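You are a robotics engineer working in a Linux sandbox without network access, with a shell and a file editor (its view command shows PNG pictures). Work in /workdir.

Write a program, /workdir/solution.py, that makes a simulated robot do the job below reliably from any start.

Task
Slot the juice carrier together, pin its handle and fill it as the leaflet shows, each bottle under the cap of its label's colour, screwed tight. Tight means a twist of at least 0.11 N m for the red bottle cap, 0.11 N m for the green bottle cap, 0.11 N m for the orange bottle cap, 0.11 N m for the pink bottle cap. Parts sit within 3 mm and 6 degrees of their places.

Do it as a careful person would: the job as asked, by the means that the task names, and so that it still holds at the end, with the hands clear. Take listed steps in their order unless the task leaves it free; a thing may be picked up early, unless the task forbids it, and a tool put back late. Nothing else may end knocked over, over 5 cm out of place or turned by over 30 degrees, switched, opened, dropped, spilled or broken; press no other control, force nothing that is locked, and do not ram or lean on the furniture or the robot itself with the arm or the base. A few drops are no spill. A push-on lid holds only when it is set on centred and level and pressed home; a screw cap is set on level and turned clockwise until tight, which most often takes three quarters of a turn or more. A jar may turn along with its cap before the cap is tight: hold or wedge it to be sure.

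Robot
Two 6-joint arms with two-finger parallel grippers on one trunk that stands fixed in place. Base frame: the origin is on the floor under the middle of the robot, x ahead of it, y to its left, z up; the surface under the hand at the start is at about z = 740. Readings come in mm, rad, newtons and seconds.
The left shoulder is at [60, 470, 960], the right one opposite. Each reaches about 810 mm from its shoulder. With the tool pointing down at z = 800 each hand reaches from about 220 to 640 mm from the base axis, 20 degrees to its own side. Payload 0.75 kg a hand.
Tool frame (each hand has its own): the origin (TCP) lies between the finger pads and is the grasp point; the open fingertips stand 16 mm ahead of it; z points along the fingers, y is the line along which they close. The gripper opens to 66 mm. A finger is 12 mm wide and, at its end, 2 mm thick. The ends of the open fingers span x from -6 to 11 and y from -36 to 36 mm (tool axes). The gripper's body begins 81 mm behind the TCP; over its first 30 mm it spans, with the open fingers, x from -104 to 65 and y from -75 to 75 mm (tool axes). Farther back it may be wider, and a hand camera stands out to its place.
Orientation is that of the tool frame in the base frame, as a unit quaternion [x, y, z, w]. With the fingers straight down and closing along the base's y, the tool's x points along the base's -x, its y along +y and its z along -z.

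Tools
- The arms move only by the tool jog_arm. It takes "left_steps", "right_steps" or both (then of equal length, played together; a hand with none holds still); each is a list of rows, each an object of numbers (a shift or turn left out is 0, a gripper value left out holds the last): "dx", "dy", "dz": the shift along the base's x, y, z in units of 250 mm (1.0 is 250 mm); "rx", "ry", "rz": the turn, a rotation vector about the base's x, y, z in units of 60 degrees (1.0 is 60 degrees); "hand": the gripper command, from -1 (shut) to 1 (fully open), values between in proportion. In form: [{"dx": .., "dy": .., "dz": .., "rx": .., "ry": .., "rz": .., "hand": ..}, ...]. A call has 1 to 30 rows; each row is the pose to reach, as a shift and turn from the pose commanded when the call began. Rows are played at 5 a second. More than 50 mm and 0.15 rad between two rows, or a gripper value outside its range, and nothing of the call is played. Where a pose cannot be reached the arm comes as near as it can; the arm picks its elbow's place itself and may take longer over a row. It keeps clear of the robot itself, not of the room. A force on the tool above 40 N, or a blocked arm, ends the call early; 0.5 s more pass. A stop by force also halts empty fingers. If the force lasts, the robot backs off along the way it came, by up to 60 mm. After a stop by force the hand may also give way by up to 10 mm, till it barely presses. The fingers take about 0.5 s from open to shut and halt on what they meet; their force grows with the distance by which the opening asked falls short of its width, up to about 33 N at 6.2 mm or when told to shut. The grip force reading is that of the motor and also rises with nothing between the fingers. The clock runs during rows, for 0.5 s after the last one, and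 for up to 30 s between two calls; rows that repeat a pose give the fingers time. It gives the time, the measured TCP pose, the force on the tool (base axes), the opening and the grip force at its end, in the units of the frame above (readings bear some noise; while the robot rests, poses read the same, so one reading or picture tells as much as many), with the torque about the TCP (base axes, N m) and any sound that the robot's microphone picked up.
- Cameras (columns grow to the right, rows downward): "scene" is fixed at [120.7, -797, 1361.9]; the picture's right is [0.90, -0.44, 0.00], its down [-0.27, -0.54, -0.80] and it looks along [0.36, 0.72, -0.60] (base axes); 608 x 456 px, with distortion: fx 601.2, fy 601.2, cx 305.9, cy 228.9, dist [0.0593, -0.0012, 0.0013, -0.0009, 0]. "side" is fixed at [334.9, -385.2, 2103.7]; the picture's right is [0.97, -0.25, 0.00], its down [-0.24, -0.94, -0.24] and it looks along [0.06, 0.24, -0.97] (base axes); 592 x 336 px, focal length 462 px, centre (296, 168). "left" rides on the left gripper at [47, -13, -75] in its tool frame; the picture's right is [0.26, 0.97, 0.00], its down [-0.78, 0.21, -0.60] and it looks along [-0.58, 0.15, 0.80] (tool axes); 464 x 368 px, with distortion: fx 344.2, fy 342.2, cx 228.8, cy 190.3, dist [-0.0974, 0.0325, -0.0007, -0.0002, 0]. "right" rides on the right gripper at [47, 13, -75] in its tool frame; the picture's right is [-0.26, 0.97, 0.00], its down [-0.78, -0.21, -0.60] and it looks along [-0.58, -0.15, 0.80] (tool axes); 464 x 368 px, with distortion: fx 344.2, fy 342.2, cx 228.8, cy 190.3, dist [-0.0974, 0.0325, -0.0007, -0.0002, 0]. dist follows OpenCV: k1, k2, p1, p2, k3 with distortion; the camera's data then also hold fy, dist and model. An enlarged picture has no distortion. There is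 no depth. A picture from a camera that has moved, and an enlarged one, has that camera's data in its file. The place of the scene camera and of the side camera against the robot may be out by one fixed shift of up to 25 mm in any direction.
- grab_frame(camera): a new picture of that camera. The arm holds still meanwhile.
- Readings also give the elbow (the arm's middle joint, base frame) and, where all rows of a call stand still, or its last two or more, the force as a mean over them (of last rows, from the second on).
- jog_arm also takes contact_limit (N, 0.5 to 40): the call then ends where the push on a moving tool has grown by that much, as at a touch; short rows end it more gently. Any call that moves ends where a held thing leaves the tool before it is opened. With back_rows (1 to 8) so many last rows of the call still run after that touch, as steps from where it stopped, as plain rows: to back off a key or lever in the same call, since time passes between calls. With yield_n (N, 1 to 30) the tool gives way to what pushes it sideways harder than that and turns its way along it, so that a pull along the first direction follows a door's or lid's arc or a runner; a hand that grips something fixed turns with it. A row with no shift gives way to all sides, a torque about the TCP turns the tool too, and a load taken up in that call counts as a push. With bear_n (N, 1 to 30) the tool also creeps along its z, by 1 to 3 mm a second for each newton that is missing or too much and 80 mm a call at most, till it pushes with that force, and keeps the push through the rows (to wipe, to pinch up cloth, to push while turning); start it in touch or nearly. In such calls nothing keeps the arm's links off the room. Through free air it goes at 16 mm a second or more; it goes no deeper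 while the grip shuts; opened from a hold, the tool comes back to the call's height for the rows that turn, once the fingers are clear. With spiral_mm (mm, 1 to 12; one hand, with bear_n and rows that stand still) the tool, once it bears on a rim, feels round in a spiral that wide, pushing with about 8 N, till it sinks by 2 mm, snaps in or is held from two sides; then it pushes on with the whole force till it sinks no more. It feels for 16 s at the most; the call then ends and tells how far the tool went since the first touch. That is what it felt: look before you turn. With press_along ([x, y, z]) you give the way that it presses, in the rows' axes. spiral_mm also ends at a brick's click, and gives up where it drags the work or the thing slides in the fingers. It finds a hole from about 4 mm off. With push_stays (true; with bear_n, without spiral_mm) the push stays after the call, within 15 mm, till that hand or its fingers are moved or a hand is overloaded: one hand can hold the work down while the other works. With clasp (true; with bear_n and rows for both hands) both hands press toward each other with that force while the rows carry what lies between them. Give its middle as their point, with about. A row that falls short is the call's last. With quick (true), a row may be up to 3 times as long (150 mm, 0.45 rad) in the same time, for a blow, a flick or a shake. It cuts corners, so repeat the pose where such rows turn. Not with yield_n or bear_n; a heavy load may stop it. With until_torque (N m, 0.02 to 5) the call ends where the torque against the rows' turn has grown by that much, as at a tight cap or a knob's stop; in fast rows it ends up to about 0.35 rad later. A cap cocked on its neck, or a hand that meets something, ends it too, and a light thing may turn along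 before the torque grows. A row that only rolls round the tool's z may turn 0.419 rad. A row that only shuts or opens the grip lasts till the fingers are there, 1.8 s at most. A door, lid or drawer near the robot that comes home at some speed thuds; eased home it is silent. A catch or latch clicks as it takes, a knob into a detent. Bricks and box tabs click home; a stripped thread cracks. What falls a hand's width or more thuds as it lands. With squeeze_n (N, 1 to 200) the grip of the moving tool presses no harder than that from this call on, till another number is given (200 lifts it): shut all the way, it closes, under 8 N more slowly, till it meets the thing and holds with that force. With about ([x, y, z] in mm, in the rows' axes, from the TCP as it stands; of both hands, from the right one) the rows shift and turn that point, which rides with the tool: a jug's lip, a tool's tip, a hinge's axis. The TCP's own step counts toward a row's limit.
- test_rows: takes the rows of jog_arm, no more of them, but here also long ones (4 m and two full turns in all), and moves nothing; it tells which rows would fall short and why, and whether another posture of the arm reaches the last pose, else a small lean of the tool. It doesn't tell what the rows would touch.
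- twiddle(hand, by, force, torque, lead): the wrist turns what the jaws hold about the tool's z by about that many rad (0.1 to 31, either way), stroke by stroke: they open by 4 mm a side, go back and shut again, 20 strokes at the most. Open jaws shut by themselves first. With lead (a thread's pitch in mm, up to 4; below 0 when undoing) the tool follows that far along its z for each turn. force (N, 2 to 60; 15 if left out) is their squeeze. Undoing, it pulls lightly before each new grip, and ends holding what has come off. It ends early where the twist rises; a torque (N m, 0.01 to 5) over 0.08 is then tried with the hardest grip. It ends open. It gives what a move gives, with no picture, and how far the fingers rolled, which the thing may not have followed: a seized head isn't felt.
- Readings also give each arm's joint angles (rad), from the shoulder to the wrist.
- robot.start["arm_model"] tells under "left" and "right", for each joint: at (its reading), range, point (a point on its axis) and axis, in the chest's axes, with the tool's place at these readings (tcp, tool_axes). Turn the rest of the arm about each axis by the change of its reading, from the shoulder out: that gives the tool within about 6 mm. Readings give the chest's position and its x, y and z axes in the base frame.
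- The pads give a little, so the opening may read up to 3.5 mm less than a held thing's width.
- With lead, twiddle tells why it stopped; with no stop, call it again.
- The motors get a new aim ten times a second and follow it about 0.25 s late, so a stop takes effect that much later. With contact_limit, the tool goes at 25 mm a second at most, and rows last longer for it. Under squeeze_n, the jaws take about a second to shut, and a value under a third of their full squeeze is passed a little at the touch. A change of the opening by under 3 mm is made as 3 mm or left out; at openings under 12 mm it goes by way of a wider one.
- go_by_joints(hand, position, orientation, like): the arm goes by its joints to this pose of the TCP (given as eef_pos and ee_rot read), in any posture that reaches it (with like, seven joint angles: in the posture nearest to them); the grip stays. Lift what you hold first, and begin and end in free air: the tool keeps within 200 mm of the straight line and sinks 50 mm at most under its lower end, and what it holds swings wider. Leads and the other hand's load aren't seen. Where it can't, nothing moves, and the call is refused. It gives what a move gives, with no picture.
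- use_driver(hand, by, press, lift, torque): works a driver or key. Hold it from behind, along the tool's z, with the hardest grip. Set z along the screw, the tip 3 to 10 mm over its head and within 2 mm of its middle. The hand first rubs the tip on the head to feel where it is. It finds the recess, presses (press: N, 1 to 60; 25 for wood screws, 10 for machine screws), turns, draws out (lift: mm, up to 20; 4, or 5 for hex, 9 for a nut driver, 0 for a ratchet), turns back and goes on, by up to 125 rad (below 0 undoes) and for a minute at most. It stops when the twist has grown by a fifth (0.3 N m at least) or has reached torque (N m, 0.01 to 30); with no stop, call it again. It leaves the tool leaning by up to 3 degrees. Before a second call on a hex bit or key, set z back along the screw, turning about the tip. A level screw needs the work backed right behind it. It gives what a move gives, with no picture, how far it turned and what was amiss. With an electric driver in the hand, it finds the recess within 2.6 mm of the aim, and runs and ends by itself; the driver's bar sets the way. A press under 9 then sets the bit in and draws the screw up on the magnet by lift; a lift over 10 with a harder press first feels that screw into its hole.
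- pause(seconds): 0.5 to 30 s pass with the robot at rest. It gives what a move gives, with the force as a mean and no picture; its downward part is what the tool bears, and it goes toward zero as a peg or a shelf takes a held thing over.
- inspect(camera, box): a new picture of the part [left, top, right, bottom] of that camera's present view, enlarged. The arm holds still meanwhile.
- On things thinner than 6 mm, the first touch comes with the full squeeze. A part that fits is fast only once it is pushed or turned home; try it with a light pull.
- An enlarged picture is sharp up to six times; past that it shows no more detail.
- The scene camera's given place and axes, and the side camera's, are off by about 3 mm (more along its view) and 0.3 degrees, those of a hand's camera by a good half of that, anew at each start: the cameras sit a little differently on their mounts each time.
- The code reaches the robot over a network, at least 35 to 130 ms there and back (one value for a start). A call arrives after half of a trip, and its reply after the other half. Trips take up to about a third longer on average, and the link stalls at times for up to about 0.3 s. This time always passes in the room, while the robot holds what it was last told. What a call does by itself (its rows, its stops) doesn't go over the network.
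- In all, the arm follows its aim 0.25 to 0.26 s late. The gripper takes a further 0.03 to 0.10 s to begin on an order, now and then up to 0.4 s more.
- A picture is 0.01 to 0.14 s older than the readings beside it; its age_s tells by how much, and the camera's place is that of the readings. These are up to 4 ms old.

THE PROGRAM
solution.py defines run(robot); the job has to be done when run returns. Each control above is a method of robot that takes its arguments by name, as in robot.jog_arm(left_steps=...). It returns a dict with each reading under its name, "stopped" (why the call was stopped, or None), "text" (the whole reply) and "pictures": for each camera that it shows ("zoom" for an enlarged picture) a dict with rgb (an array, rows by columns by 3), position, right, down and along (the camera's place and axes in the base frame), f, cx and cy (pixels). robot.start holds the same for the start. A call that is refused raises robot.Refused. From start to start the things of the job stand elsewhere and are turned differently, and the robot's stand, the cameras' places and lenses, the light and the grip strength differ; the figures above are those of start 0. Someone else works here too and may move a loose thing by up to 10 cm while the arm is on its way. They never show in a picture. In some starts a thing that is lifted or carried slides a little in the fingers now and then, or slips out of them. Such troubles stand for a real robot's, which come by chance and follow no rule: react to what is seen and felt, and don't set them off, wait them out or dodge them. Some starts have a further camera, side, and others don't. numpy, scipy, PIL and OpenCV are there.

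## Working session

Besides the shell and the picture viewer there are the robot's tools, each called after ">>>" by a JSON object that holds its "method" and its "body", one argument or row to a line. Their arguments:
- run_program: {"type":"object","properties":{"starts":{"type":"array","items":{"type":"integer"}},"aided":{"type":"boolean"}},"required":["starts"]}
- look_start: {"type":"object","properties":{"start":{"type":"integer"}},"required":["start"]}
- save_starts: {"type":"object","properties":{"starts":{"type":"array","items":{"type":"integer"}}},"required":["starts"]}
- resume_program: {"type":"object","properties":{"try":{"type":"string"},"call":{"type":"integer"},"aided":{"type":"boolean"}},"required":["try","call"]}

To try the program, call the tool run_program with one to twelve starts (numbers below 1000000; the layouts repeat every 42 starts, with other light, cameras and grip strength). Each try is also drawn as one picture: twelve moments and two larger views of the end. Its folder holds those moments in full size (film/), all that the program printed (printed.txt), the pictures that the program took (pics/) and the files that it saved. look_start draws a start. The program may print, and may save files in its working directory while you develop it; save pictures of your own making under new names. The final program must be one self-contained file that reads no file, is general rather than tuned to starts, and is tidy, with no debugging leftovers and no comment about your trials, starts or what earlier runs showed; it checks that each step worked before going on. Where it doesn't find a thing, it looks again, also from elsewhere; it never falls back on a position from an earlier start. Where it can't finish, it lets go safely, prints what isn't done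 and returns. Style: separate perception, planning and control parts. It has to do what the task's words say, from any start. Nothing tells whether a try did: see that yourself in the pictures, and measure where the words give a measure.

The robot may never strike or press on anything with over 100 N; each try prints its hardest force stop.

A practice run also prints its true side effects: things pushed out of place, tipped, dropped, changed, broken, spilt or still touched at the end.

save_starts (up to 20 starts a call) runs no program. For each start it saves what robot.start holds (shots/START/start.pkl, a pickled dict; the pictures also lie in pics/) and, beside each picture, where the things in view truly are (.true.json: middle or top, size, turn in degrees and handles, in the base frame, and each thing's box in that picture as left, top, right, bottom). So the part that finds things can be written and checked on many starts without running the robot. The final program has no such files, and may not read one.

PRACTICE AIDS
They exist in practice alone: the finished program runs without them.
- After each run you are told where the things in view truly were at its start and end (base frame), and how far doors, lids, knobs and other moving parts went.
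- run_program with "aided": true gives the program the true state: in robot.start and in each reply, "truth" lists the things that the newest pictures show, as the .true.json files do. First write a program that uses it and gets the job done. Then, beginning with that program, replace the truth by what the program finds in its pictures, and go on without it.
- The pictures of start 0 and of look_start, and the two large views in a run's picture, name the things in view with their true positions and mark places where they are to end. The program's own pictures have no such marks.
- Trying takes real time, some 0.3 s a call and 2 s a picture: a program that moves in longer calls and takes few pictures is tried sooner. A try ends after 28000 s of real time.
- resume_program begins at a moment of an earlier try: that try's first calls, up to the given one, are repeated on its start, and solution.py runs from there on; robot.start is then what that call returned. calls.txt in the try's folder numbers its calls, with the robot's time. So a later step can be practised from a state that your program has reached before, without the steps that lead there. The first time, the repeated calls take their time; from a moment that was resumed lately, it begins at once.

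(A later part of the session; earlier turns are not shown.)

```bash
cd /workdir && sed -n 345,680p src/e_plan.py
```

```text
def rim_grip(tilt, flip):
    return grip_at((0, 0, 8), tilt, flip, 8)


def top_grip(tilt, flip):
    """The lower corners of the fingertips on a cap's top."""
    return grip_at((4, 0, CAP_TOP + 6 * np.sin(tilt * DEG)), tilt, flip, 0)


def rocked(grip, angle):
    """A grip on a cap's top with its left fingertip raised and its right one lowered."""
    return shift(0, 0, CAP_TOP) @ spin(X * angle) @ shift(0, 0, -CAP_TOP) @ grip


def plan_strokes(scene, chains, bottle, cap):
    """The grips and the clockwise sweep with which a cap is best screwed down in its cell, or None."""
    step = 5 * DEG
    yaws = np.arange(72) * -step
    frames = np.array([flat(*bottle.T[:2, 3], yaw, bottle.T[2, 3] + CAP_DOWN) for yaw in yaws])
    fixed, loose = scene.fixed([bottle, cap]), solids(scene.loose([bottle, cap]))
    best = None
    for side, tilt, flip in itertools.product(chains, (16, 22, 28, 34), (0, 1)):
        tools = frames @ rim_grip(tilt, flip)
        costs = np.maximum(risk(chains[side], tools, RIM_OPENING, fixed, loose),
                           chains[side].strain(tools @ shift(0, 0, -APPROACH)))
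        rolls = chains[side].solve(tools)[:, 5]
        for length in range(4, 15):
            windows = (np.arange(72)[:, None] + np.arange(length + 1)) % 72
            total = costs[windows].max(1) + 12 / length + (tilt / 35) ** 2 + .2 * flip
            total[~(np.ptp(rolls[windows], axis=1) < 2.5)] = np.inf
            if total.min() < (best.cost if best else np.inf):
                best = Stroke(total.min(), side, rim_grip(tilt, flip), top_grip(tilt, flip), yaws[total.argmin()],
                              length * step)
    return best


# ------------------------------------------------------------------------ where to work

def job_cost(scene, chains, sites, options):
    """For each site, the least cost of a job; an option is (side, tool poses against the carrier, cost)."""
    best = np.full(len(sites), np.inf)
    corners = np.vstack([hull.corners for hull in PALM])
    walls = [thing.hulls()[0] for thing in scene.all('stand', 'leaflet')]
    for side, tools, cost in sorted(options, key=lambda option: option[2]):
        rows = np.flatnonzero(best > cost + .05)
        costs = cost + chains[side].strain(sites[rows, None] @ tools).max(1)
        rows, costs = rows[costs < best[rows]], costs[costs < best[rows]]
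        points = np.vstack([apply(T, corners) for T in tools]) @ sites[rows, :3, :3].swapaxes(1, 2)
        room = np.min([wall.distance(points + sites[rows, None, :3, 3]).min(1) for wall in walls], 0)
        best[rows] = np.minimum(best[rows], costs + np.where(room > 4, 2 * np.exp(-room / 8), np.inf))
    return best


def board_options(scene, chains, board, place):
    holds, costs = grips(board.kind)
    berth = berth_for(board.kind, np.eye(4), place)
    options = []
    for side, chain in chains.items():
        picks = pick_costs(scene, chain, board, holds)[0].min(0) + costs
        options += [(side, berth.goals[0] @ turn @ berth.offsets[[0, -1]] @ holds[g], picks[g] - picks.min())
                    for g in np.argsort(picks)[:10] if np.isfinite(picks[g]) for turn in likenesses(board.kind)]
    return options


def fetching(scene, chains, side, thing):
    """Cost of getting a thing into one hand, to which the other one may have to pass it."""
    grip = PIN_GRIP if thing.kind == 'pin' else grips(thing.kind)[0][6]
    tools = pick_path(thing.T @ likenesses(thing.kind) @ grip)
    if not thing.loose or np.isfinite(chains[side].strain(tools).max(0)).any():
        return 0.0
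    return .8 if plan_parking(scene, chains, thing, [side], grip=grip, count=1) else 3.0


def pin_options(scene, chains, place):
    """The three jobs at a pin: starting it, squeezing it home, and rolling it square."""
    berth = berth_for('pin', np.eye(4), place)
    jobs = [[(side, berth.goals[0] @ berth.offsets[[0, -1]] @ PIN_GRIP,
              min(fetching(scene, chains, side, pin) for pin in scene.all('pin'))) for side in SIDES]]
    for paths, _, costs in (squeeze_paths(place), square_paths(place)):
        jobs.append([(side, path[[0, -2]], cost - costs.min()) for side in SIDES for path, cost in zip(paths, costs)])
    return jobs


def cell_options(scene, chains, colour):
    """The job at a cell: the ends of a stroke on its cap."""
    options = []
    for side in chains:
        handed = sum(fetching(scene, chains, side, scene.first(kind, colour)) for kind in ROUND)
        for tilt, flip in itertools.product((22, 34), (0, 1)):
            ends = [CELLS[colour] @ flat(0, 0, yaw * DEG, CAP_SET + up) @ rim_grip(tilt, flip)
                    for yaw, up in ((-24, 0), (24, 0), (0, 60))]
            options.append((side, np.array(ends), handed + (tilt - 22) / 25 + .2 * flip))
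    return options


def jobs_ahead(scene, chains):
    """What is left to do at the carrier, in groups of jobs that are done at one site."""
    boards, groups = scene.all(*BOARDS), []
    if boards:
        things, jobs = [thing for thing in scene.things if not thing.loose], []
        for board, (_, place) in zip(boards, BOARD_PLACES[-len(boards):]):
            if board not in scene.cargo:
                jobs.append(board_options(scene.only(things), chains, board, place))
            things.remove(board)
        groups.append(jobs)
    groups += [pin_options(scene, chains, place) for place in PIN_PLACES[2 - len(scene.all('pin')):]]
    return groups + [[cell_options(scene, chains, colour) for colour in CELLS]]


def footprint(margin):
    return [block((-102 - margin, 102 + margin), (-68 - margin, 68 + margin), (0, 60), 12)]


def site_room(scene, sites):
    """Distance of the carrier at each site from the things that have to stay and from the table's edges."""
    corners = footprint(0)[0].corners @ sites[..., :3, :3].swapaxes(-1, -2) + sites[..., None, :3, 3]
    edges = np.minimum(corners[..., 0].min(-1) - scene.front, scene.left - corners[..., 1].max(-1))
    return np.minimum(edges, clearance(footprint(0), sites, solids(scene.all('rack', 'leaflet', 'stranger')), 30))


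def crowding(scene, sites, margin):
    """For each loose thing, at which sites it would be in the way."""
    return {thing: clearance(footprint(0), sites, thing.hulls(), 80) < (margin if thing.kind == 'bottle' else 10)
            for thing in scene.loose()}


def trapped(scene, chains, site):
    """The loose things that would be hard to take beside the finished carrier at a site."""
    bare = scene.only(scene.all('rack', 'leaflet', 'stranger', 'stand'))
    beside = scene.only(bare.things + [Thing('carrier', site)])
    near = [thing for thing in scene.loose() if clearance(footprint(0), site, thing.hulls(), 90) < 90]
    return [thing for thing in near if ease(beside, chains, thing) > ease(bare, chains, thing) + 1.2]


def rank_sites(scene, chains, now, later, margin, leave=False, count=8):
    """Some sites for the carrier, the best first; the present one is among them unless it has to be left.

    The jobs of now have to be within reach.  Each group of later jobs had better be, or it costs another move.
    """
    here = scene.carrier.T
    places = grid((scene.front + 75, 560), (-260, 200), 16, yaw_of(here) + np.arange(24) * 15 * DEG)
    sites = np.array([flat(*place) for place in places])
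    sites = np.concatenate([[here], sites[site_room(scene, sites) > 13]])
    costs = np.zeros(len(sites))
    for options in now:
        costs += job_cost(scene, chains, sites, options)
        sites, costs = sites[np.isfinite(costs)], costs[np.isfinite(costs)]
    for group in later:
        extra = np.minimum(sum(job_cost(scene, chains, sites, options) for options in group), 99)
        costs += np.minimum(extra - extra.min(initial=.6 * len(group)), 1.5)
    shifts = np.linalg.norm(sites[:, :3, 3] - here[:3, 3], axis=1)
    turns = np.abs(wrap(np.arctan2(sites[:, 1, 0], sites[:, 0, 0]) - yaw_of(here)))
    moves = 1.3 + shifts / 250 + turns / 1.5 + .7 * sum(crowding(scene, sites, margin).values())
    costs += np.where(shifts + turns > 1e-6, moves, 0)
    ranking = []
    for k in np.argsort(costs):
        if len(ranking) < count and not any(alike(sites[k], site, 30, 20) for site, _ in ranking + [(here, 0)] * leave):
            ranking.append((sites[k], costs[k]))
    stuck = {thing: .7 if np.isfinite(ease(scene, chains, thing)) else 5 for thing in scene.loose()}
    ranking.sort(key=lambda entry: entry[1] + sum(stuck[thing] for thing in trapped(scene, chains, entry[0])))
    return [site for site, _ in ranking]


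Drag = collections.namedtuple('Drag', 'cost side grip opening sites blockers sweeps')


def carrier_grips(scene):
    """Grips on the handle once that is in, or else on a fork: poses against the carrier, costs, and opening."""
    if scene.all('handle'):
        options = list(itertools.product((-FORK_X, FORK_X), range(4), (0, 20, 35, 48), (0, 1)))
        holds = np.array([grip_at((x, 0, FORK_TOP - 11), tilt, flip, 9, k * np.pi / 2) for x, k, tilt, flip in options])
        costs, width = np.array([(tilt / 50) ** 2 + .2 * (k % 2) + .15 * flip for _, k, tilt, flip in options]), 38
    else:
        holds, costs = grips('handle')
        holds, costs = np.concatenate(HANDLE_PLACE @ likenesses('handle')[:, None] @ holds), np.tile(costs, 2)
        width = 20
    room = clearance(gripper(width), pick_path(scene.carrier.T @ holds)[:4], solids([scene.carrier] + scene.cargo))
    return holds[room.min(0) > 1], costs[room.min(0) > 1], width


def drag_ways(here, site):
    """Ways over the table from one site to another, each as poses at most 12 mm and 6 degrees apart."""
    start = np.r_[here[:2, 3], yaw_of(here)]
    change = np.r_[site[:2, 3] - here[:2, 3], wrap(yaw_of(site) - yaw_of(here))]
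    detours = [(0, 0)] + [(r * np.cos(a), r * np.sin(a)) for r in (35, 70) for a in np.arange(8) * np.pi / 4]
    for (first, last), detour in itertools.product(((.5, .5), (0, 0), (1, 1), (.2, .8)), detours):
        vias = [start + np.r_[change[:2] * share + detour, change[2] * turned]
                for share, turned in ((first, .5 * (first == .5)), (last, 1 - .5 * (first == .5)))]
        corners = [start] + vias + [start + change]
        legs = [np.linspace(a, b, int(np.ceil(np.abs((b - a) / [9, 9, .1]).max())) + 1)[1:]
                for a, b in zip(corners, corners[1:])]
        yield np.array([flat(*place) for place in np.vstack([[start]] + legs)])


def plan_drag(scene, chains, site, margin):
    """A drag of the carrier to a site, or as far towards it as one grip goes; None where there is no way."""
    holds, hold_costs, width = carrier_grips(scene)
    ways = []
    for sites in drag_ways(scene.carrier.T, site):
        room = site_room(scene, sites)
        if (room > np.minimum(room[0] - 1 + np.arange(len(sites)), 9)).all():
            passing, ending = crowding(scene, sites, 14), crowding(scene, site, margin)
            blockers = [thing for thing in passing if passing[thing].any() or ending[thing]]
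            ways.append((len(sites) / 25 + .7 * len(blockers), sites, blockers))
    best = None
    fixed, loose = scene.fixed([scene.carrier] + scene.cargo), scene.loose()
    for way_cost, sites, blockers in sorted(ways, key=lambda way: way[0])[:4 * bool(len(holds))]:
        rest = [thing for thing in loose if thing not in blockers]
        for side, chain in chains.items():
            tools = sites[:, None] @ holds
            costs = risk(chain, tools, width, fixed, solids(rest))
            costs[0] = risk(chain, pick_path(tools[0]), width, fixed, solids(rest)).max(0)
            costs[1:][~(np.abs(np.diff(chain.solve(tools), axis=0)).max(-1) < .5)] = np.inf
            undone = 1 - np.arange(len(sites)) / max(len(sites) - 1, 1)
            costs = np.maximum.accumulate(costs) + hold_costs + way_cost + (2 * (undone > 0) + 6 * undone)[:, None]
            costs[:min(4, len(sites) - 1)] = np.inf
            end, g = np.unravel_index(costs.argmin(), costs.shape)
            if costs[end, g] < (best.cost if best else np.inf):
                sweeps = [(width, pick_path(tools[0, g])), (width, tools[:end + 1, g])]
                best = Drag(costs[end, g], side, holds[g], width, sites[:end + 1], blockers + in_the_way(sweeps, rest), sweeps)
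    return best


# ------------------------------------------------------------------------ routes and viewpoints

def raised(chain, q, height):
    """Joints along a straight way of the tool upward, and towards the shoulder if need be."""
    T = chain.tool(q)
    inward = unit((chain.shoulder - T[:3, 3]) * [1, 1, 0])
    shares = np.linspace(0, 1, height // 36 + 2)
    for back in (0, 20, 45, 80):
        tools = np.array([shift(share * (Z * height + inward * back)) @ T for share in shares])
        if np.isfinite(chain.strain(tools[-1])) and np.abs(chain.solve(tools) - q).max() < 1.2:
            return list(chain.solve(tools))
    return [q]


def joint_line(chain, a, b, step):
    """Joint angles from a (left out) to b, with the tool moving by about a step or less between them."""
    sweep = np.abs(b - a) @ [450, 450, 400, 150, 200, 100]
    tools = [chain.tool(q) for q in np.linspace(a, b, int(sweep / 150) + 2)]
    longest = max(max(gap(A, B), 260 * np.linalg.norm(untwist(inv(A) @ B)[3:])) for A, B in zip(tools, tools[1:]))
    return np.linspace(a, b, int(longest * (len(tools) - 1) / step) + 2)[1:]


def plan_route(chain, start, end, parts, obstacles, rest):
    """Corners, in joint angles, of a way that keeps the solids of the hand clear; None if there is none."""
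    lifts = [(0, 0), (30, 30), (70, 0), (0, 70), (70, 70), (130, 50), (50, 130), (130, 130), (200, 120), (120, 200)]
    ways = [(a, [], b) for a, b in lifts]
    ways += [(h, raised(chain, (start + end) / 2, 2 * h)[-1:], h) for h in (50, 110)]
    ways += [(h, [rest], h) for h in (0, 70, 150)]
    best, best_slack = None, -12
    for up, vias, down in ways:
        corners = [start]
        for q in raised(chain, start, up) + vias + raised(chain, end, down)[::-1]:
            if np.abs(q - corners[-1]).max() > 1e-6:
                corners.append(q)
        line = [start] + [q for a, b in zip(corners, corners[1:]) for q in joint_line(chain, a, b, 14)]
        poses = np.array([chain.tool(q) for q in line])
        room = np.minimum(clearance(parts, poses, obstacles, 22), height_of(parts, poses))
        travel = np.r_[0, np.cumsum(np.linalg.norm(np.diff(poses[:, :3, 3], axis=0), axis=1))]
        need = np.minimum(np.minimum(room[0] + .15 * travel, room[-1] + .15 * (travel[-1] - travel)) - 1.5, 20)
        slack = (room - need).min()
        if slack >= 0:
            return corners[1:]
        if slack > best_slack and room.min() > min(room[0], room[-1], 5) - 2:
            best, best_slack = corners[1:], slack
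    return best


def viewpoints(chain, target, distances, obstacles):
    """Tool poses, well within reach and clear of things, from which the hand's camera sees a point; their strain."""
    outward = np.arctan2(*(target - chain.shoulder)[1::-1])
    poses = np.array([chain.looking_at(target, outward + azimuth * DEG, tilt * DEG, distance, roll * DEG)
                      for azimuth in range(-100, 101, 20) for tilt in (-30, -12, 6, 24, 42)
                      for distance in distances for roll in (-45, 0, 45)])
    poses = poses[(chain.strain(poses) < .9) & (height_of(gripper(66), poses) > 45)]
    poses = poses[clearance(gripper(66), poses, obstacles, 35) >= 35]
    return poses, chain.strain(poses)


def plan_view(chain, target, points, radius, obstacles, sights=()):
    """The tool pose from which most of the points are seen, across the lines of sight that there are already."""
    poses, strain = viewpoints(chain, target, max(3.2 * radius, 200) * np.array([1, 1.35, 1.8]), obstacles)
    eyes = (poses @ chain.mount)[:, :3, 3]
    near = [hull for hull in obstacles if hull.distance(target) < 450]
    worth = np.exp(-.4 * strain) * np.linalg.norm(eyes - target, axis=1) ** -.4
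    for sight in sights:
        worth *= .25 + np.linalg.norm(np.cross(unit(target - eyes), sight), axis=1)
    best, best_worth = None, 0
    for k in np.argsort(-worth)[:120]:
        if worth[k] > best_worth:
            seen = worth[k] * np.mean(~hidden(points, eyes[k], near)) ** 1.5
            if seen > best_worth:
                best, best_worth = poses[k], seen
    return best


def plan_calibration(chain, target, count):
    """Joint angles, as unlike each other as can be, from which the hand's camera sees a point from well above."""
    poses, _ = viewpoints(chain, target, (290, 360, 430), [])
    poses = poses[(height_of(gripper(66), poses) > 185) & (poses[:, 0, 3] < 560)]
    joints, chosen = chain.solve(poses), []
    apart = -np.linalg.norm(joints - joints.mean(0), axis=1)
    while len(chosen) < min(count, len(joints)):
        chosen.append(joints[apart.argmax()])
        apart = np.min([np.linalg.norm((joints - q) * [2, 2, 1.5, 1, 1, .5], axis=1) for q in chosen], 0)
    return chosen


def takers_of(scene, chains, thing, berth):
    """The arms that reach a berth."""
    holds = (berth.grips or grips(thing.kind))[0]
    tools = (berth.goals[0] @ berth.offsets[[0, -1], None] @ likenesses(thing.kind))[:, :, None] @ holds
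    costs = {side: risk(chain, tools, THICKNESS[thing.kind], scene.fixed([thing]), []).max(0).min()
             for side, chain in chains.items()}
    return [side for side in chains if costs[side] < min(costs.values()) + 1]


def plan_rest(chain, eyes):
    """Joint angles of the folded arm that least hide the table from the fixed cameras."""
    points = np.c_[grid((250, 600), (-350, 300), 50)[:, :2], np.full(8 * 14, TABLE + 20)]
    postures = [np.array([waist, -.75, 2.26, 0, 1.41, 0]) for waist in (.4, 0, .8, -.5, 1.2, -1)]
    covered = [sum(hidden(points, eye, arm_solids(chain, q, 66)).sum() for eye in eyes) + 2 * k
               for k, q in enumerate(postures)]
    return postures[np.argmin(covered)]
```

```bash
cd /workdir && cat src/g_skills.py | head -300
```

```text
from f_control import *
# ======================================================================== skills

IN_HAND_DOUBT = {'cross': spread([2, .4, 2], [1.2, 2.5, .7]), 'side': spread([2, .4, 2], [1.2, 2.5, .7]),
                 'handle': spread([2, .4, 2], [1, 2, .7]), 'pin': spread([1.5, .4, 1.2], [1, 1.5, 1]),
                 'bottle': spread([1.5, .4, 2], [1.2, 3, 0]), 'cap': spread([1.5, .4, 1.5], [2, 3, 0])}
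FLOOR_DOUBT = spread([3, 3, 1.2], [.2, .2, 2])
# How things may sit in the carrier: the twists to try, and the doubt that is then left.
SEATS = {'board': ([0, 0, steps(14, 2) + 8, 0, steps(.09, .03), 0], spread(2, 2)),
         'pin': ([steps(12, 1.5), 0, 0, steps(.3, .1), 0, 0], spread([2, .3, .3], [8, 1, .7])),
         'bottle': ([steps(4, 2), steps(4, 2), 0, 0, 0, 0], spread([2, 2, .7], 0)),
         'cap': ([steps(8, 2), steps(8, 2), steps(4, 2), 0, 0, 0], spread([2.5, 2.5, 1.5], [2, 2, 0])),
         'upright': ([steps(8, 2), steps(8, 2), 0, 0, 0, 0], spread([2.5, 2.5, .3], 0))}
RUN_DOWN = 600 * DEG    # the turn that takes a cap down its thread with some to spare
TIGHT = .11             # N m that a cap has to take
WRING = .28             # N m at which a stroke is ended
SQUASH = .7             # how far a pressed cap and the fingertips give


class Worker:
    """Both arms and the cameras at work on a scene."""

    def __init__(self, robot):
        self.link, self.calibration = Link(robot), Calibration()
        self.arms = {side: Arm(self.link, side, self.calibration) for side in SIDES}
        self.eyes = Eyes(self.link, self.arms, self.calibration)
        self.scene = None
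        self.busy = None            # the arm that is over the table

    @property
    def chains(self):
        return self.calibration.chains

    def busy_with(self, thing):
        """The arm that holds a thing, if any."""
        return next((arm for arm in self.arms.values() if arm.held is thing), None)

    def obstacles(self, arm):
        if self.scene:
            return self.scene.solids([arm.held])
        leaflet = SHAPES['leaflet'].hulls[0].corners * [1, 3, 1]
        return [block((150, 900), (-700, 700), (TABLE, TABLE + 145), 50), Hull.round(apply(flat(575, 0), leaflet), 50)]

    # -------------------------------------------------------------------- travel

    def go(self, arm, q):
        """Takes an arm to joint angles by a clear way, once the other one is at rest."""
        if self.busy not in (None, arm):
            self.retire()
        parts = gripper(arm.width) + ([h.moved(arm.in_hand) for h in arm.held.shape.hulls] if arm.held else [])
        corners = np.isfinite(q).all() and plan_route(arm.chain, arm.q, q, parts, self.obstacles(arm), arm.rest)
        if corners is None or corners is False:
            raise Trouble('there is no clear way for the hand')
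        self.busy = arm
        stopped = corners and arm.travel(corners, 28 if arm.held else 42)
        if stopped:
            raise Trouble(f'the {arm.side} arm was stopped on its way: {stopped}')
        self.resume(arm)

    def hover(self, arm, T, opening):
        """Takes the open hand to a pose."""
        if self.busy not in (None, arm):
            self.retire()
        near = self.busy and clearance(gripper(max(opening, arm.width)), arm.T, self.obstacles(arm)) < 4
        if not near:
            arm.grip(opening)
        self.go(arm, arm.chain.solve(T))
        if near:
            arm.grip(opening)

    def retire(self):
        """Folds the arm that is over the table back to its rest."""
        if self.busy:
            self.go(self.busy, self.busy.rest)
            self.busy = None

    def draw_back(self, arm, distance=APPROACH):
        """Pulls the empty hand back along its fingers, as far as the arm's reach allows."""
        start = arm.chain.tool(arm.target)
        for back, up in ((distance, 0), (distance * .7, 0), (distance * .3, distance * .5), (0, distance * .6)):
            T = shift(Z * up) @ start @ shift(0, 0, -back)
            if np.isfinite(arm.chain.solve(T)).all():
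                arm.glide(between(start, T, .3), 4, free=False)
                arm.glide(T, 12, free=False)
                break
        self.resume(arm)

    def resume(self, arm):
        """Gets an arm that has been stopped back in step with the robot's aim, once it is in free air."""
        if not arm.in_step and not arm.held and clearance(gripper(arm.width), arm.T, self.obstacles(arm)) > 8:
            arm.jump(arm.q)
            note('resumed', DEV['t'], arm.miss(arm.chain.tool(arm.target)))  #dbg

    # -------------------------------------------------------------------- looking closely

    def views_of(self, arm, points, but=(), margin=12):
        return [self.eyes.snap(arm.side)] + self.eyes.close_ups(points, self.scene.solids(but), margin)

    def sight(self, arm, thing):
        """Looks at a thing from where the hand is; gives its pose as this arm sees it, or None."""
        others = self.scene.solids([thing])
        views = self.views_of(arm, thing.points(), [thing])
        fit = locate(views, thing, others)
        colour = colour_at(views, thing, fit.T, others) if thing.loose else 1
        dump(self, f'sight {thing}', views, [fit], [thing.T], colour=colour)  #dbg
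        return fit.T if fit.match > MATCH[thing.kind] and colour > .3 else None

    def sight_load(self, arm, host, goal):
        """Looks at the held thing and the host that it is to go into; gives the host's pose as this arm sees it."""
        thing = arm.held
        T = arm.T @ arm.in_hand
        views = self.views_of(arm, np.vstack([thing.points(T), thing.points(goal)]), [thing, host])
        others = self.scene.solids([thing, host])

        def fitted(T, at):
            fits = [Fit(thing.shape, T, IN_HAND_DOUBT[thing.kind])]
            if host:
                turns = [1, 1, 0] if host.kind in ROUND else [.3, .3, 1.2]
                fits.append(Fit(host.shape, at, spread([2.5, 2.5, 1.2], turns)))
            align(views, fits, others, 4)
            return fits

        fits = fitted(T, host and host.T)
        if fits[0].match < .88 or host and fits[1].match < MATCH[host.kind] + .15:
            pads = apply(inv(arm.in_hand), [PAD, 0, TIP - 6])
            slid = seek(views, thing.shape, T, [steps(8, 2), 0, steps(10, 2), 0, steps(.3, .04), 0],
                        others + (host.hulls() if host else []), pads)
            again = fitted(slid, host and locate(views, host, others + [h.moved(slid) for h in thing.shape.hulls]).T)
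            note('again', *[f.match for f in fits + again], untwist(inv(T) @ again[0].T))  #dbg
            fits = [b if b.match > a.match + .06 else a for a, b in zip(fits, again)]
        dump(self, f'load {thing}', views, fits, [T] + ([host.T] if host else []))  #dbg
        if fits[0].match < .4:
            raise Trouble(f'the {thing} is not where it was in the hand')
        arm.in_hand = inv(arm.T) @ fits[0].T
        if host and fits[1].match < MATCH[host.kind] - .05:
            raise Missing(host)
        return fits[-1].T

    def seating(self, arm, thing, upright=False):
        """Looks how a thing sits in the carrier, or only where it stands if it is known to be upright.

        Gives the carrier's pose as this arm sees it, and the thing's pose against the carrier.
        """
        carrier = self.scene.carrier
        views = self.views_of(arm, thing.points(), [thing], 60 if upright else 12)
        others = self.scene.solids([thing, carrier])
        base = locate(views, carrier, others + thing.hulls())
        if base.match < MATCH['floor'] - .05:
            dump(self, f'no carrier {thing}', views, [base], [carrier.T])  #dbg
            raise Missing(carrier)
        axes, doubt = SEATS['upright' if upright else 'board' if thing.kind in BOARDS else thing.kind]
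        if upright:
            base = Fit(SHAPES['empty'], flat(*base.T[:2, 3], yaw_of(base.T), base.T[2, 3]), FLOOR_DOUBT)

        def fitted(T):
            pair = [Fit(thing.shape, T, doubt), copy.copy(base)]
            align(views, pair, others, 2.5)
            return pair

        expected = base.T @ (thing.bound_for if thing.kind in BOARDS else inv(carrier.T) @ thing.T)
        sought = seek(views, thing.shape, expected, axes, others + [h.moved(base.T) for h in carrier.shape.hulls])
        fit, base = max(map(fitted, [sought, expected][:1 + (thing.kind in BOARDS)]), key=lambda pair: pair[0].match)
        dump(self, f'seat {thing}', views, [fit, base], [thing.T, carrier.T])  #dbg
        self.scene.move_carrier(levelled(carrier, base.T))
        if fit.match < MATCH[thing.kind] - .1:
            raise Missing(thing)
        T = carrier.T @ inv(base.T) @ fit.T
        thing.T = levelled(thing, T) if upright else T
        return base.T, inv(base.T) @ fit.T

    # -------------------------------------------------------------------- taking and putting

    def close_in(self, arm, T):
        """Brings the open fingers down their own axis to a pose."""
        for back in (28, 16, 8, 3, 0):
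            there = T @ shift(0, 0, -back)
            arm.glide(there, 6 if back > 10 else 3)
            if back == 16:
                arm.settle(there, 1.0, 2, T[:3, 2])
            if (there[:3, 3] - arm.T[:3, 3]) @ T[:3, 2] > (9 if back > 16 else 5):
                arm.glide(T @ shift(0, 0, -APPROACH), free=False)
                raise Trouble('the fingers met something on their way in')
        arm.settle(T, .9, 2)
        note('close_in miss', arm.miss(T) @ T[:3, :3])  #dbg

    def take(self, thing, plan):
        """Picks a thing up; False if it is no longer where it was."""
        arm = self.arms[plan.side]

        def tool(T, lean):
            return T @ plan.likeness @ leaning(thing.kind, lean) @ plan.grip

        self.hover(arm, tool(thing.T, plan.lean) @ shift(0, 0, -APPROACH), plan.opening)
        seen = self.sight(arm, thing)
        if seen is None:
            return False
        thing.T = resting(thing, seen)
        self.close_in(arm, tool(seen, plan.lean))
        if plan.lean and thing.kind in BOARDS:
            arm.glide(tool(seen, plan.lean / 4), 5, opening=10)
        arm.grip(0)
        note('width', arm.width)  #dbg
        off = untwist(plan.grip @ inv(arm.T) @ seen @ plan.likeness)
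        thing.T = thing.T @ plan.likeness
        if not arm.holds(thing.kind):
            raise Missing(thing)
        arm.held, arm.in_hand = thing, inv(plan.grip) @ twist(off * [1, 0, 1, 0, 1, 0])
        start = arm.chain.tool(arm.target)
        arm.glide(shift(Z * 12) @ start, 3, free=False)
        arm.glide(shift(Z * 25) @ start, 7)
        return True

    def advance(self, arm, way, mouth, stop, circle=0.0):
        """Moves the held thing along its way till it is there or held up; gives the distance that is left.

        It may go in circles through the mouth, so as to find it.
        """
        outward = unit(way(1)[:3, 3] - way(0)[:3, 3])

        def left():
            return arm.miss(way(0)) @ outward

        distance = left()
        while distance > stop and left() - distance < 4:
            if circle and distance < mouth + 2.5:
                side = unit(np.cross(outward, Z if abs(outward[2]) < .7 else X))
                turns = [circle * min(1, k / 3, (22 - k) / 3) * rot(outward * k * .9) @ side for k in range(1, 23)]
                tools = [shift(off) @ way(d) for off, d in zip(turns, np.linspace(mouth, mouth - 5, len(turns)))]
                arm.follow(arm.chain.solve(np.array(tools)), False, exact=True)
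                distance, circle = mouth - 5, 0
            else:
                distance = max(distance - (3 if distance > mouth - 6 else 5), stop)
                arm.glide(way(distance), 2, free=distance > mouth + 1.5)
            if distance > mouth - 6 or distance <= stop or left() - distance > 2: note('   adv', distance, left(), arm.miss(way(left())))  #dbg
        return left()

    def press(self, arm, force):
        """Pushes down with a force that grows and eases off again."""
        for share in (.5, 1, 0):
            arm.follow([arm.target] * 2, False, -Z * force * share)

    def put(self, plan, berth, host):
        """Brings the held thing into its berth, which rides with a host or else is on the table."""
        arm = self.arms[plan.side]
        thing = arm.held
        place = inv(host.T) @ plan.goal if host else None
        goal = plan.goal

        def way(distance):
            return goal @ berth.offset(distance) @ plan.turn @ inv(arm.in_hand)

        def look():
            nonlocal goal
            seen = self.sight_load(arm, host, goal)
            if host:
                goal = seen @ place
                self.scene.move(host, levelled(host, seen))

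        def enter(attempt):
            if host or attempt:
                arm.glide(way(berth.mouth + 6), 5)
                look()
            arm.glide(way(berth.mouth + 4), 4)
            arm.settle(way(berth.mouth + 4), .7, 3, unit(way(1)[:3, 3] - way(0)[:3, 3]))
            pinning = host and thing.kind == 'pin'
            circle = min(attempt + pinning, 2) * 1.3 if host else 0
            left = self.advance(arm, way, berth.mouth, plan.short, circle)
            if pinning:
                look()
                left = -(inv(goal) @ arm.T @ arm.in_hand)[0, 3] - 1.5
                note('pin off', (inv(goal) @ arm.T @ arm.in_hand)[:3, 3])  #dbg
            if left > plan.short + 4.5:
                arm.glide(way(berth.mouth + 8), 4, free=False)
            return left <= plan.short + 4.5

        self.go(arm, arm.chain.solve(way(berth.distances[-1])))
        try:
            look()
            if not any(enter(attempt) for attempt in range(5)):
                raise Trouble(f'the {thing} does not go in')
        except Trouble:
            if arm.held:
                arm.glide(way(berth.distances[-1]), 4, free=False)
            raise
        if not plan.short and thing.kind != 'pin':
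            self.press(arm, 4)
        thing.T = goal @ plan.turn if host else levelled(thing, arm.T @ arm.in_hand)

    def put_back(self, arm):
        """Returns the held thing to where it was taken from."""
        home = arm.held.T @ inv(arm.in_hand)
        self.go(arm, arm.chain.solve(shift(Z * 25) @ home))
        arm.settle(shift(Z * 20) @ home)
        self.advance(arm, lambda height: shift(Z * height) @ home, 14, 0)
        self.let_go(arm)

    def let_go(self, arm):
        arm.grip(THICKNESS[arm.held.kind] + 6)
        arm.held = None
        self.draw_back(arm)
```

```bash
cd /workdir && sed -n 300,520p src/g_skills.py
```

```text
        self.draw_back(arm)

    def get_clear(self, keep=False):
        """Brings the working hand out of whatever it was at; what it holds, it keeps or puts back."""
        arm = self.busy
        if arm and arm.held and not keep:
            self.put_back(arm)
        elif arm and not arm.held:
            if arm.width > arm.opening + 1.5:
                arm.grip(arm.width + 7)
            if clearance(gripper(arm.width), arm.T, self.obstacles(arm)) < 15:
                self.draw_back(arm)
        self.retire()

    # -------------------------------------------------------------------- pushing, squeezing, turning

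    def tap(self, arm, path):
        """Presses a board down with the shut fingertips."""
        self.hover(arm, path[0], 0)
        arm.glide(path[1], 6)
        self.advance(arm, lambda distance: shift(0, 0, distance) @ path[2], 3, -12)
        self.press(arm, 8)
        arm.glide(path[0], 6, free=False)

    def squeeze(self, arm, pin, place, choice, above):
        """Pushes a pin home between the fingers, the far one on the back of the fork.

        The fingertips keep above the pin's axis, so as to let its end out; gives how far above they had best be.
        """
        def tool(span, height):
            return carrier @ squeezing(place, choice, FORK_Y - span / 2, height)

        carrier = self.scene.carrier.T
        self.hover(arm, tool(59, APPROACH), 66)
        carrier, at = self.seating(arm, pin)
        span = FORK_Y - at[1, 3] + PIN_HEAD / 2
        note('span', span)  #dbg
        through = PIN_HEAD + PIN_SHAFT
        if span > through + 3:
            self.close_in(arm, tool(span, -2))
            arm.glide(tool(through, -2), 2, free=False, opening=through - 5, squeeze_n=30)
            arm.grip(through - 5, 30)
            note('squeezed', arm.width)  #dbg
            arm.grip(arm.width + 9)
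        else:
            arm.grip(through + 9)
            self.close_in(arm, tool(through - 4, above))
        for _ in range(2):
            arm.glide(tool(through - 4, above), 3)
            arm.settle(tool(through - 4, above), .8, 2)
            arm.grip(PIN_SPAN - 7, 30)
            excess = arm.width - PIN_SPAN
            note('squeezed', arm.width, above, arm.miss(tool(through - 4, above)))  #dbg
            arm.grip(through + 7)
            above += 1.2 * np.sign(excess) * (abs(excess) > 1.6)
            if excess < 1.6:
                break
        self.draw_back(arm)
        pin.T = self.scene.carrier.T @ place @ rolled(place, PIN_ROLL)
        return above

    def roll(self, arm, pin, place, path):
        """Takes a pin that is home by its head and rolls it square; the path is given against the carrier."""
        self.hover(arm, self.scene.carrier.T @ path[0], 24)
        carrier, at = self.seating(arm, pin)
        grip = inv(place @ rolled(place, PIN_ROLL)) @ path[2]
        roll = untwist(inv(place) @ at)[3] * np.sign(place[0, 3])
        note('roll', roll / DEG)  #dbg
        self.close_in(arm, carrier @ place @ rolled(place, np.clip(roll, 8 * DEG, 28 * DEG)) @ grip)
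        arm.grip(0)
        note('width', arm.width)  #dbg
        arm.glide(carrier @ place @ rolled(place, DEG) @ grip, 8, free=False)
        arm.grip(20)
        self.draw_back(arm)
        pin.T = self.scene.carrier.T @ place

    def swing(self, arm, axis, grip, start, end, step=7 * DEG, **options):
        """Carries a grip round an upright axis from one yaw to another."""
        yaws = np.linspace(start, end, int(abs(end - start) / step) + 2)
        tools = np.array([flat(*axis[:2], yaw, axis[2]) @ grip for yaw in np.r_[yaws, end]])
        return arm.follow(arm.chain.solve(tools), **options)

    def grip_cap(self, arm):
        arm.grip(0)
        if not arm.holds('cap'):
            raise Trouble('the fingers missed the cap')

    def run_down(self, arm, plan, axis, turn):
        """Turns a cap by its rim, stroke by stroke, pressing the bottle on its floor."""
        start, end, lowest = plan.start, plan.start - plan.sweep, axis[2] - 3.5
        self.close_in(arm, flat(*axis[:2], (start + end) / 2, axis[2]) @ plan.rim)
        for stroke in range(round(turn / plan.sweep)):
            self.swing(arm, axis, plan.rim, end if stroke else (start + end) / 2, start)
            self.grip_cap(arm)
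            self.swing(arm, axis, plan.rim, start, end, free=False, push=-Z * 9)
            arm.follow([arm.target] * 2, False)
            arm.grip(RIM_OPENING)
            axis = np.r_[axis[:2], max(axis[2] - THREAD * plan.sweep, lowest)]
            spy_cap(self, arm, f'rim {stroke}')  #dbg
        self.swing(arm, axis, plan.rim, end, (start + end) / 2)
        self.draw_back(arm)

    def nudge(self, arm, plan, axis, goal):
        """Lifts a bottle a little by its cap, which is at an axis, and sets it down with its foot at a goal."""
        tool = flat(*axis[:2], plan.start - plan.sweep / 2, axis[2]) @ plan.rim
        self.close_in(arm, tool)
        self.grip_cap(arm)
        foot = axis - Z * CAP_DOWN
        arm.in_hand = shift(apply(inv(arm.T), foot) * [1, 0, 1])
        arm.held = Thing('cap', shift(foot))
        there = pose(tool[:3, :3], np.r_[goal[:2], foot[2]]) @ inv(arm.in_hand)
        try:
            arm.glide(shift(Z * 10) @ tool, 3, free=False)
            arm.glide(shift(Z * 10) @ there, 3)
            arm.glide(shift(Z * 2) @ there, 2)
            arm.settle(shift(Z * 2) @ there, .7, 3)
            note('nudge miss', arm.miss(shift(Z * 2) @ there), 'by', goal[:2] - axis[:2])  #dbg
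        except Missing:
            raise Trouble('the bottle slipped out of the fingers') from None
        finally:
            arm.held = None
            arm.grip(RIM_OPENING)
        self.draw_back(arm)
        spy_cap(self, arm, 'nudged')  #dbg

    def wring(self, arm, plan, grip, axis, push):
        """One stroke with the fingertips pressed on a cap's top, which pins the bottle to its floor.

        Gives the height of the cap, the twist (N m) that the wrist met, and how far the hand was drawn back.
        """
        sweep = min(plan.sweep, 36 * DEG)
        start = plan.start - (plan.sweep - sweep) / 2

        def tool(yaw, up=0):
            return flat(*axis[:2], yaw, axis[2] + up) @ grip

        arm.glide(tool(start + 5 * DEG, 7), 12)
        arm.glide(tool(start, 4), 4)
        arm.settle(tool(start, 4), .8, 2, Z)
        idle = arm.twist
        arm.glide(tool(start), 2, free=False)
        if arm.follow([arm.target] * 7, False, np.outer([.2, .4, .6, .8, .9, 1, 1], push)):
            arm.glide(tool(start, 7), 3)
            return None
        height = axis[2] + arm.miss(tool(start))[2]
        stopped = self.swing(arm, axis, grip, start, start - sweep, 3 * DEG, free=False, push=push, exact=True,
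                             until_torque=WRING)
        met = WRING if stopped and 'torque' in stopped else idle - arm.twist
        yaw = yaw_of(arm.T @ inv(grip))
        drawn = -arm.miss(tool(yaw)) @ rot(Z * yaw)[:, 0]
        note('   wring', height, idle, met, stopped and stopped[:50], 'drawn', drawn, arm.miss(tool(yaw)), np.array(self.link.readings[arm.side + '_ft_force']))  #dbg
        arm.glide(tool(yaw, 7), 2.5, free=False)
        return height, met, drawn

    def tighten(self, arm, plan, bottle, cap, towards):
        """Wrings a cap till it sinks no more and resists.

        A hand that is drawn back or forth bears more on one fingertip, and is rocked so as to even that out.
        """
        arm.grip(TOP_OPENING)
        force, rock, level, heights, twists = 18.0, .8 * DEG, None, [], []
        for _ in range(14):
            seen = self.sight(arm, cap)
            if seen is None:
                raise Trouble(f'the {cap} is not to be seen on its bottle')
            cap.T[:2, 3] = bottle.T[:2, 3] = seen[:2, 3]
            level = level or seen[2, 3]
            result = self.wring(arm, plan, rocked(plan.top, rock), np.r_[seen[:2, 3], level], (.2 * towards - Z) * force)
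            spy_cap(self, arm, f'top {force} {level:.1f} rock {rock / DEG:.1f}')  #dbg
            if result is None:
                force -= 2
                continue
            height, met, drawn = result
            heights.append(height)
            twists.append(met)
            level += np.clip(height + SQUASH - level, -1.5, 1.5)
            rock = np.clip(rock + np.clip(.2 * drawn, -1.2, 1.2) * DEG, -3 * DEG, 4 * DEG)
            steady = len(heights) > 3 and np.mean(heights[-4:-2]) - np.mean(heights[-2:]) < .3
            if steady and np.sort(twists[-8:])[-2] > TIGHT + (.05 if len(twists) < 8 else 0):
                return self.draw_back(arm, 30)
        raise Trouble(f'the {cap} does not get tight')

    def drag(self, plan):
        """Slides the carrier over the table, with its weight eased; False if it is not where it should be."""
        arm, carrier = self.arms[plan.side], self.scene.carrier
        self.hover(arm, carrier.T @ plan.grip @ shift(0, 0, -APPROACH), plan.opening)
        seen = self.sight(arm, carrier)
        if seen is None:
            return False
        self.close_in(arm, seen @ plan.grip)
        arm.grip(0)
        note('width', arm.width)  #dbg
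        hold = inv(levelled(carrier, seen)) @ arm.T

        def reached():
            return levelled(carrier, arm.T @ inv(hold))

        site = aim = plan.sites[-1]
        eased = shift(2 * Z)
        stopped = arm.follow(arm.chain.solve(eased @ np.concatenate([plan.sites, [site]]) @ hold), False)
        for _ in range(2):
            note('drag', stopped, untwist(inv(site @ hold) @ arm.T))  #dbg
            aim = aim @ inv(reached()) @ site
            if stopped or alike(reached(), site, 3, 2) or not alike(aim, site, 20, 10) \
                    or not np.isfinite(arm.chain.solve(eased @ aim @ hold)).all():
                break
            stopped = arm.glide(eased @ aim @ hold, 4, free=False)
        arm.glide(reached() @ hold, 3, free=False)
        self.press(arm, 4)
        note('dragged', stopped, untwist(inv(site @ hold) @ arm.T))  #dbg
        self.scene.move_carrier(reached())
        arm.grip(plan.opening)
        self.draw_back(arm)
        seen = self.sight(arm, carrier)
        if seen is not None:
            self.scene.move_carrier(levelled(carrier, seen))
        return seen is not None
```

```bash
cd /workdir && cat t5.py | head -90; ls runs/031_start2/ck*; sed -n '/^== step 10 /,$p' runs/031_start2/log.txt | cut -c1-200 | head -40; sed -n '/^== step 12 /,/^== step 13 /p;/^== step 16 /,$p' runs/031_start3/log.txt | cut -c1-200 | head -40
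```

```text
from dbg import *
import builtins,time,traceback
builtins.note=lambda *a:None;builtins.dump=lambda *a,**k:None;builtins.DEV={'n':0};builtins.traceback=traceback
from h_job import *
def P(*a): print(*a,end=' ',flush=True)
def world(s):
    W=pickle.load(open(f'old/world{s}.pkl','rb'));th=[Thing(k,T,c) for k,T,c in W['things']]+[Thing('stand',flat(0,0))]
    return Scene(th,*W['table']),{h:Chain(h,W['errors'][h]) for h in SIDES}
class A:
    def __init__(s,side,ch): s.side=side;s.chain=ch;s.held=None
class Dry(Job):
    def __init__(s,sc,ch): s.scene=sc;s.ch=ch;s.arms={h:A(h,ch[h]) for h in ch};s.busy=None;s.n=0
    chains=property(lambda s:s.ch)
    def survey(s): pass
    def refresh(s): pass
    def relocate(s,t): pass
    def retire(s): pass
    def recover(s,t,a): P('!!',repr(t));Job.recover(s,t,a)
    def take(s,t,plan): s.arms[plan.side].held=t;t.T=t.T@plan.likeness;return True
    def put(s,plan,berth,host):
        t=s.arms[plan.side].held;t.T=plan.goal@plan.turn;s.n+=not host
        P(('%s%.1f' if host else '(%s %%s%%.1f)'%t)%(plan.side[0],plan.cost))
    def let_go(s,arm): arm.held=None
    def drag(s,plan): s.n+=1;s.scene.move_carrier(plan.sites[-1]);T=plan.sites[-1];P('=>[%d %d %d]%s%.1f'%(*T[:2,3],yaw_of(T)/DEG,plan.side[0],plan.cost));return True
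    def misfit(s,part,place):
        part.k=getattr(part,'k',0)+1
        return np.array([-13,0,0,.3,0,0])*[part.k<2,1,1,part.k<3,1,1]*(part.kind=='pin')
    def squeeze(s,arm,pin,place,choice,above): pin.T=s.scene.carrier.T@place@rolled(place,PIN_ROLL);P('<%s>'%arm.side[0]);return above
    def roll(s,arm,*a): P('<%s>'%arm.side[0])
    def view_cap(s,colour,down=False):
        b,c=s.scene.first('bottle',colour),s.scene.first('cap',colour);c.T=b.T@shift(0,0,CAP_DOWN);plan=plan_strokes(s.scene,s.chains,b,c)
        if plan is None: raise OutOfReach('turn')
        return None,plan,b.T,c.T
    def run_down(s,arm,plan,*a): P('%s%.1fw%.0f'%(plan.side[0],plan.cost,plan.sweep/DEG))
    def tighten_cap(s,c): pass
    def centre_bottle(s,*a): pass
if __name__=='__main__':
  for s in (map(int,sys.argv[1:]) if sys.argv[1:] else S12):
    j=Dry(*world(s));t0=time.time();T=j.scene.carrier.T;P(s,'[%d %d %d]'%(*T[:2,3],yaw_of(T)/DEG))
    for d,*step in j.steps():
        if 'reach' in d: P('|')
        try: j.carry_out(*step)
        except Trouble as e: P('FAILED',d,e);break
    print('extra',j.n,'%.0fs'%(time.time()-t0))
runs/031_start2/ck01.bin
runs/031_start2/ck02.bin
runs/031_start2/ck03.bin
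runs/031_start2/ck04.bin
runs/031_start2/ck05.bin
runs/031_start2/ck06.bin
runs/031_start2/ck07.bin
runs/031_start2/ck08.bin
runs/031_start2/ck09.bin
runs/031_start2/ck10.bin
runs/031_start2/ck11.bin
runs/031_start2/ck98.bin
runs/031_start2/ck99.bin
== step 10 bringing the hole for pin 2 within reach call 444 t 602.5 real 619
site [438.8  60. ] -97.56 from [478.1 104. ] -97.56
drag plan (left 0.63 6 [])
drag plan (left 0.63 6 [])
#40 c451 sight floor left+scene+side m0.94/2889 [0.3 -0.9 1.0 | 0.0 0.6 -0.1] sd [0.2 0.1 0.2] colour 1
close_in miss [-0.  -1.5  1. ]
width 5.10
drag None [6.1 5.0 -2.5 | -0.3 0.3 -0.4]
drag None [-1.9 -1.6 -0.4 | -0.1 0.3 -0.3]
dragged None [-0.2 -0.9 -0.2 | -0.4 0.2 -0.2]
#41 c471 sight floor left+scene+side m0.95/2869 [0.6 -0.8 0.4 | 0.0 0.1 0.1] sd [0.1 0.1 0.2] colour 1
== step 11 pushing pin 2 home call 471 t 643.3 real 665
plan pin None
TROUBLE 0 OutOfReach('there is no room to set the pin down') 473 (transfer) (berth)
#42 c478 relocate floor scene+side+scene m0.00/0 [-0.7 0.4 0.0 | 0.0 0.0 0.0] sd [0. 0. 0.] sure 0.95
site [454.8  92. ] -142.08 from [438.3  60.4] -97.08
drag plan (left 1.17 10 [])
drag plan (left 1.17 10 [])
#43 c485 sight floor left+scene+side m0.95/2872 [1.0 -0.3 0.2 | 0.0 0.0 -0.0] sd [0.1 0.1 0.2] colour 1
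close_in miss [-1.6  0.  -1.7]
width 5.10
drag None [0.4 1.1 -3.0 | -0.3 0.1 -1.5]
dragged None [-0.4 0.6 -0.9 | -0.7 -0.3 -1.9]
#44 c504 sight floor left+scene+side m0.94/2975 [0.5 1.4 0.3 | 0.3 -0.0 0.3] sd [0.2 0.1 0.2] colour 1
plan pin None
TROUBLE 1 OutOfReach('there is no room to set the pin down') 506 (transfer) (berth)
#45 c511 relocate floor scene+side+scene m0.00/0 [-0.2 -0.6 0.0 | 0.0 0.0 -0.0] sd [0. 0. 0.] sure 0.94
site [486.8  60. ] -139.76 from [454.9  89.9] -139.76
drag plan (right 1.48 5 [])
drag plan (right 1.48 5 [])
#46 c518 sight floor right+scene+side m0.93/2553 [0.8 0.6 0.3 | 0.4 -0.1 -0.1] sd [0.2 0.1 0.2] colour 1
close_in miss [-0.5 -0.1  0.1]
width 5.10
drag None [0.9 11.0 -2.9 | -0.7 0.2 -0.1]
drag None [-1.2 -5.0 -1.4 | -0.1 0.1 0.3]
dragged None [1.0 -2.7 -1.7 | 0.1 0.2 0.4]
#47 c539 sight floor right+scene+side m0.93/2594 [-1.8 -1.7 0.2 | -0.1 0.2 0.3] sd [0.2 0.1 0.2] colour 1
plan pin None
TROUBLE 2 OutOfReach('there is no room to set the pin down') 541 (transfer) (berth)
#48 c546 relocate floor scene+side+scene m0.00/0 [-1.2 -0.4 0.0 | 0.0 0.0 0.0] sd [0. 0. 0.] sure 0.93
== step 12 bringing the cells within reach call 652 t 825.9 real 803
site [423.2  28. ] -7.42 from [436.8  46.5] -97.42
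drag plan (left 1.13 17 [])
drag plan (left 1.13 17 [])
#63 c660 sight floor left+scene+side m0.97/2270 [-0.8 0.6 1.1 | 0.1 -0.1 0.2] sd [0.2 0.1 0.2] colour 1
close_in miss [-0.3  0.3 -0.6]
width 5.20
drag None [-2.0 1.5 -1.0 | -0.1 -0.1 0.8]
drag None [-0.6 -0.6 -1.3 | -0.4 -0.1 -0.4]
dragged None [-1.1 0.7 0.4 | -0.1 -0.1 -0.1]
#64 c680 sight floor left+scene+side m0.93/2324 [0.3 1.2 1.1 | 0.2 0.1 -0.4] sd [0.1 0.1 0.2] colour 1
== step 13 standing the orange bottle in its cell call 680 t 864.2 real 841
== step 16 standing the green bottle in its cell call 852 t 1083.9 real 1023
plan green bottle None
TROUBLE 0 OutOfReach('there is no room to set the green bottle down') 854 (transfer) (berth)
#79 c859 relocate floor scene+side+scene m0.00/0 [0.6 1.4 0.0 | 0.0 0.0 0.1] sd [0. 0. 0.] sure 0.93
site [423.2 -20. ] 7.26 from [425.   30.7] -7.74
drag plan (left 1.38 7 [])
drag plan (left 1.38 7 [])
#80 c866 sight floor left+scene+side m0.95/2274 [-0.1 -0.7 0.7 | 0.1 0.1 0.1] sd [0.3 0.1 0.2] colour 1
close_in miss [0.2 0.1 0.4]
width 5.20
drag None [-1.9 5.6 -0.1 | -1.2 0.1 0.3]
drag None [-2.9 -2.0 -2.1 | -1.0 0.2 0.4]
dragged None [-1.8 5.9 0.3 | -0.4 0.5 -0.3]
#81 c887 sight floor left+scene+side m0.93/2575 [1.1 4.5 0.6 | 0.1 0.1 0.8] sd [0.3 0.1 0.2] colour 1
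plan green bottle None
TROUBLE 1 OutOfReach('there is no room to set the green bottle down') 889 (transfer) (berth)
#82 c894 relocate floor scene+side+scene m0.00/0 [-0.5 0.9 0.0 | 0.0 0.0 -0.1] sd [0. 0. 0.] sure 0.93
site [423.2  28. ] -6.48 from [422.6  -8. ] 8.52
drag plan (left 1.25 6 [])
drag plan (left 1.25 6 [])
#83 c901 sight floor left+scene+side m0.93/2393 [-0.1 -0.8 0.6 | 0.1 0.1 0.1] sd [0.3 0.1 0.3] colour 1
close_in miss [-2.3 -2.4 -3.7]
width 5.20
drag None [2.4 -7.4 -3.5 | 0.5 -0.0 -0.5]
drag None [3.2 -1.8 -3.3 | 0.7 0.1 0.5]
dragged None [4.6 -1.8 -2.9 | 0.2 0.0 0.5]
#84 c923 sight floor left+scene+side m0.94/2165 [0.9 -5.4 0.9 | 0.1 -0.0 -0.4] sd [0.3 0.1 0.3] colour 1
plan green bottle None
```

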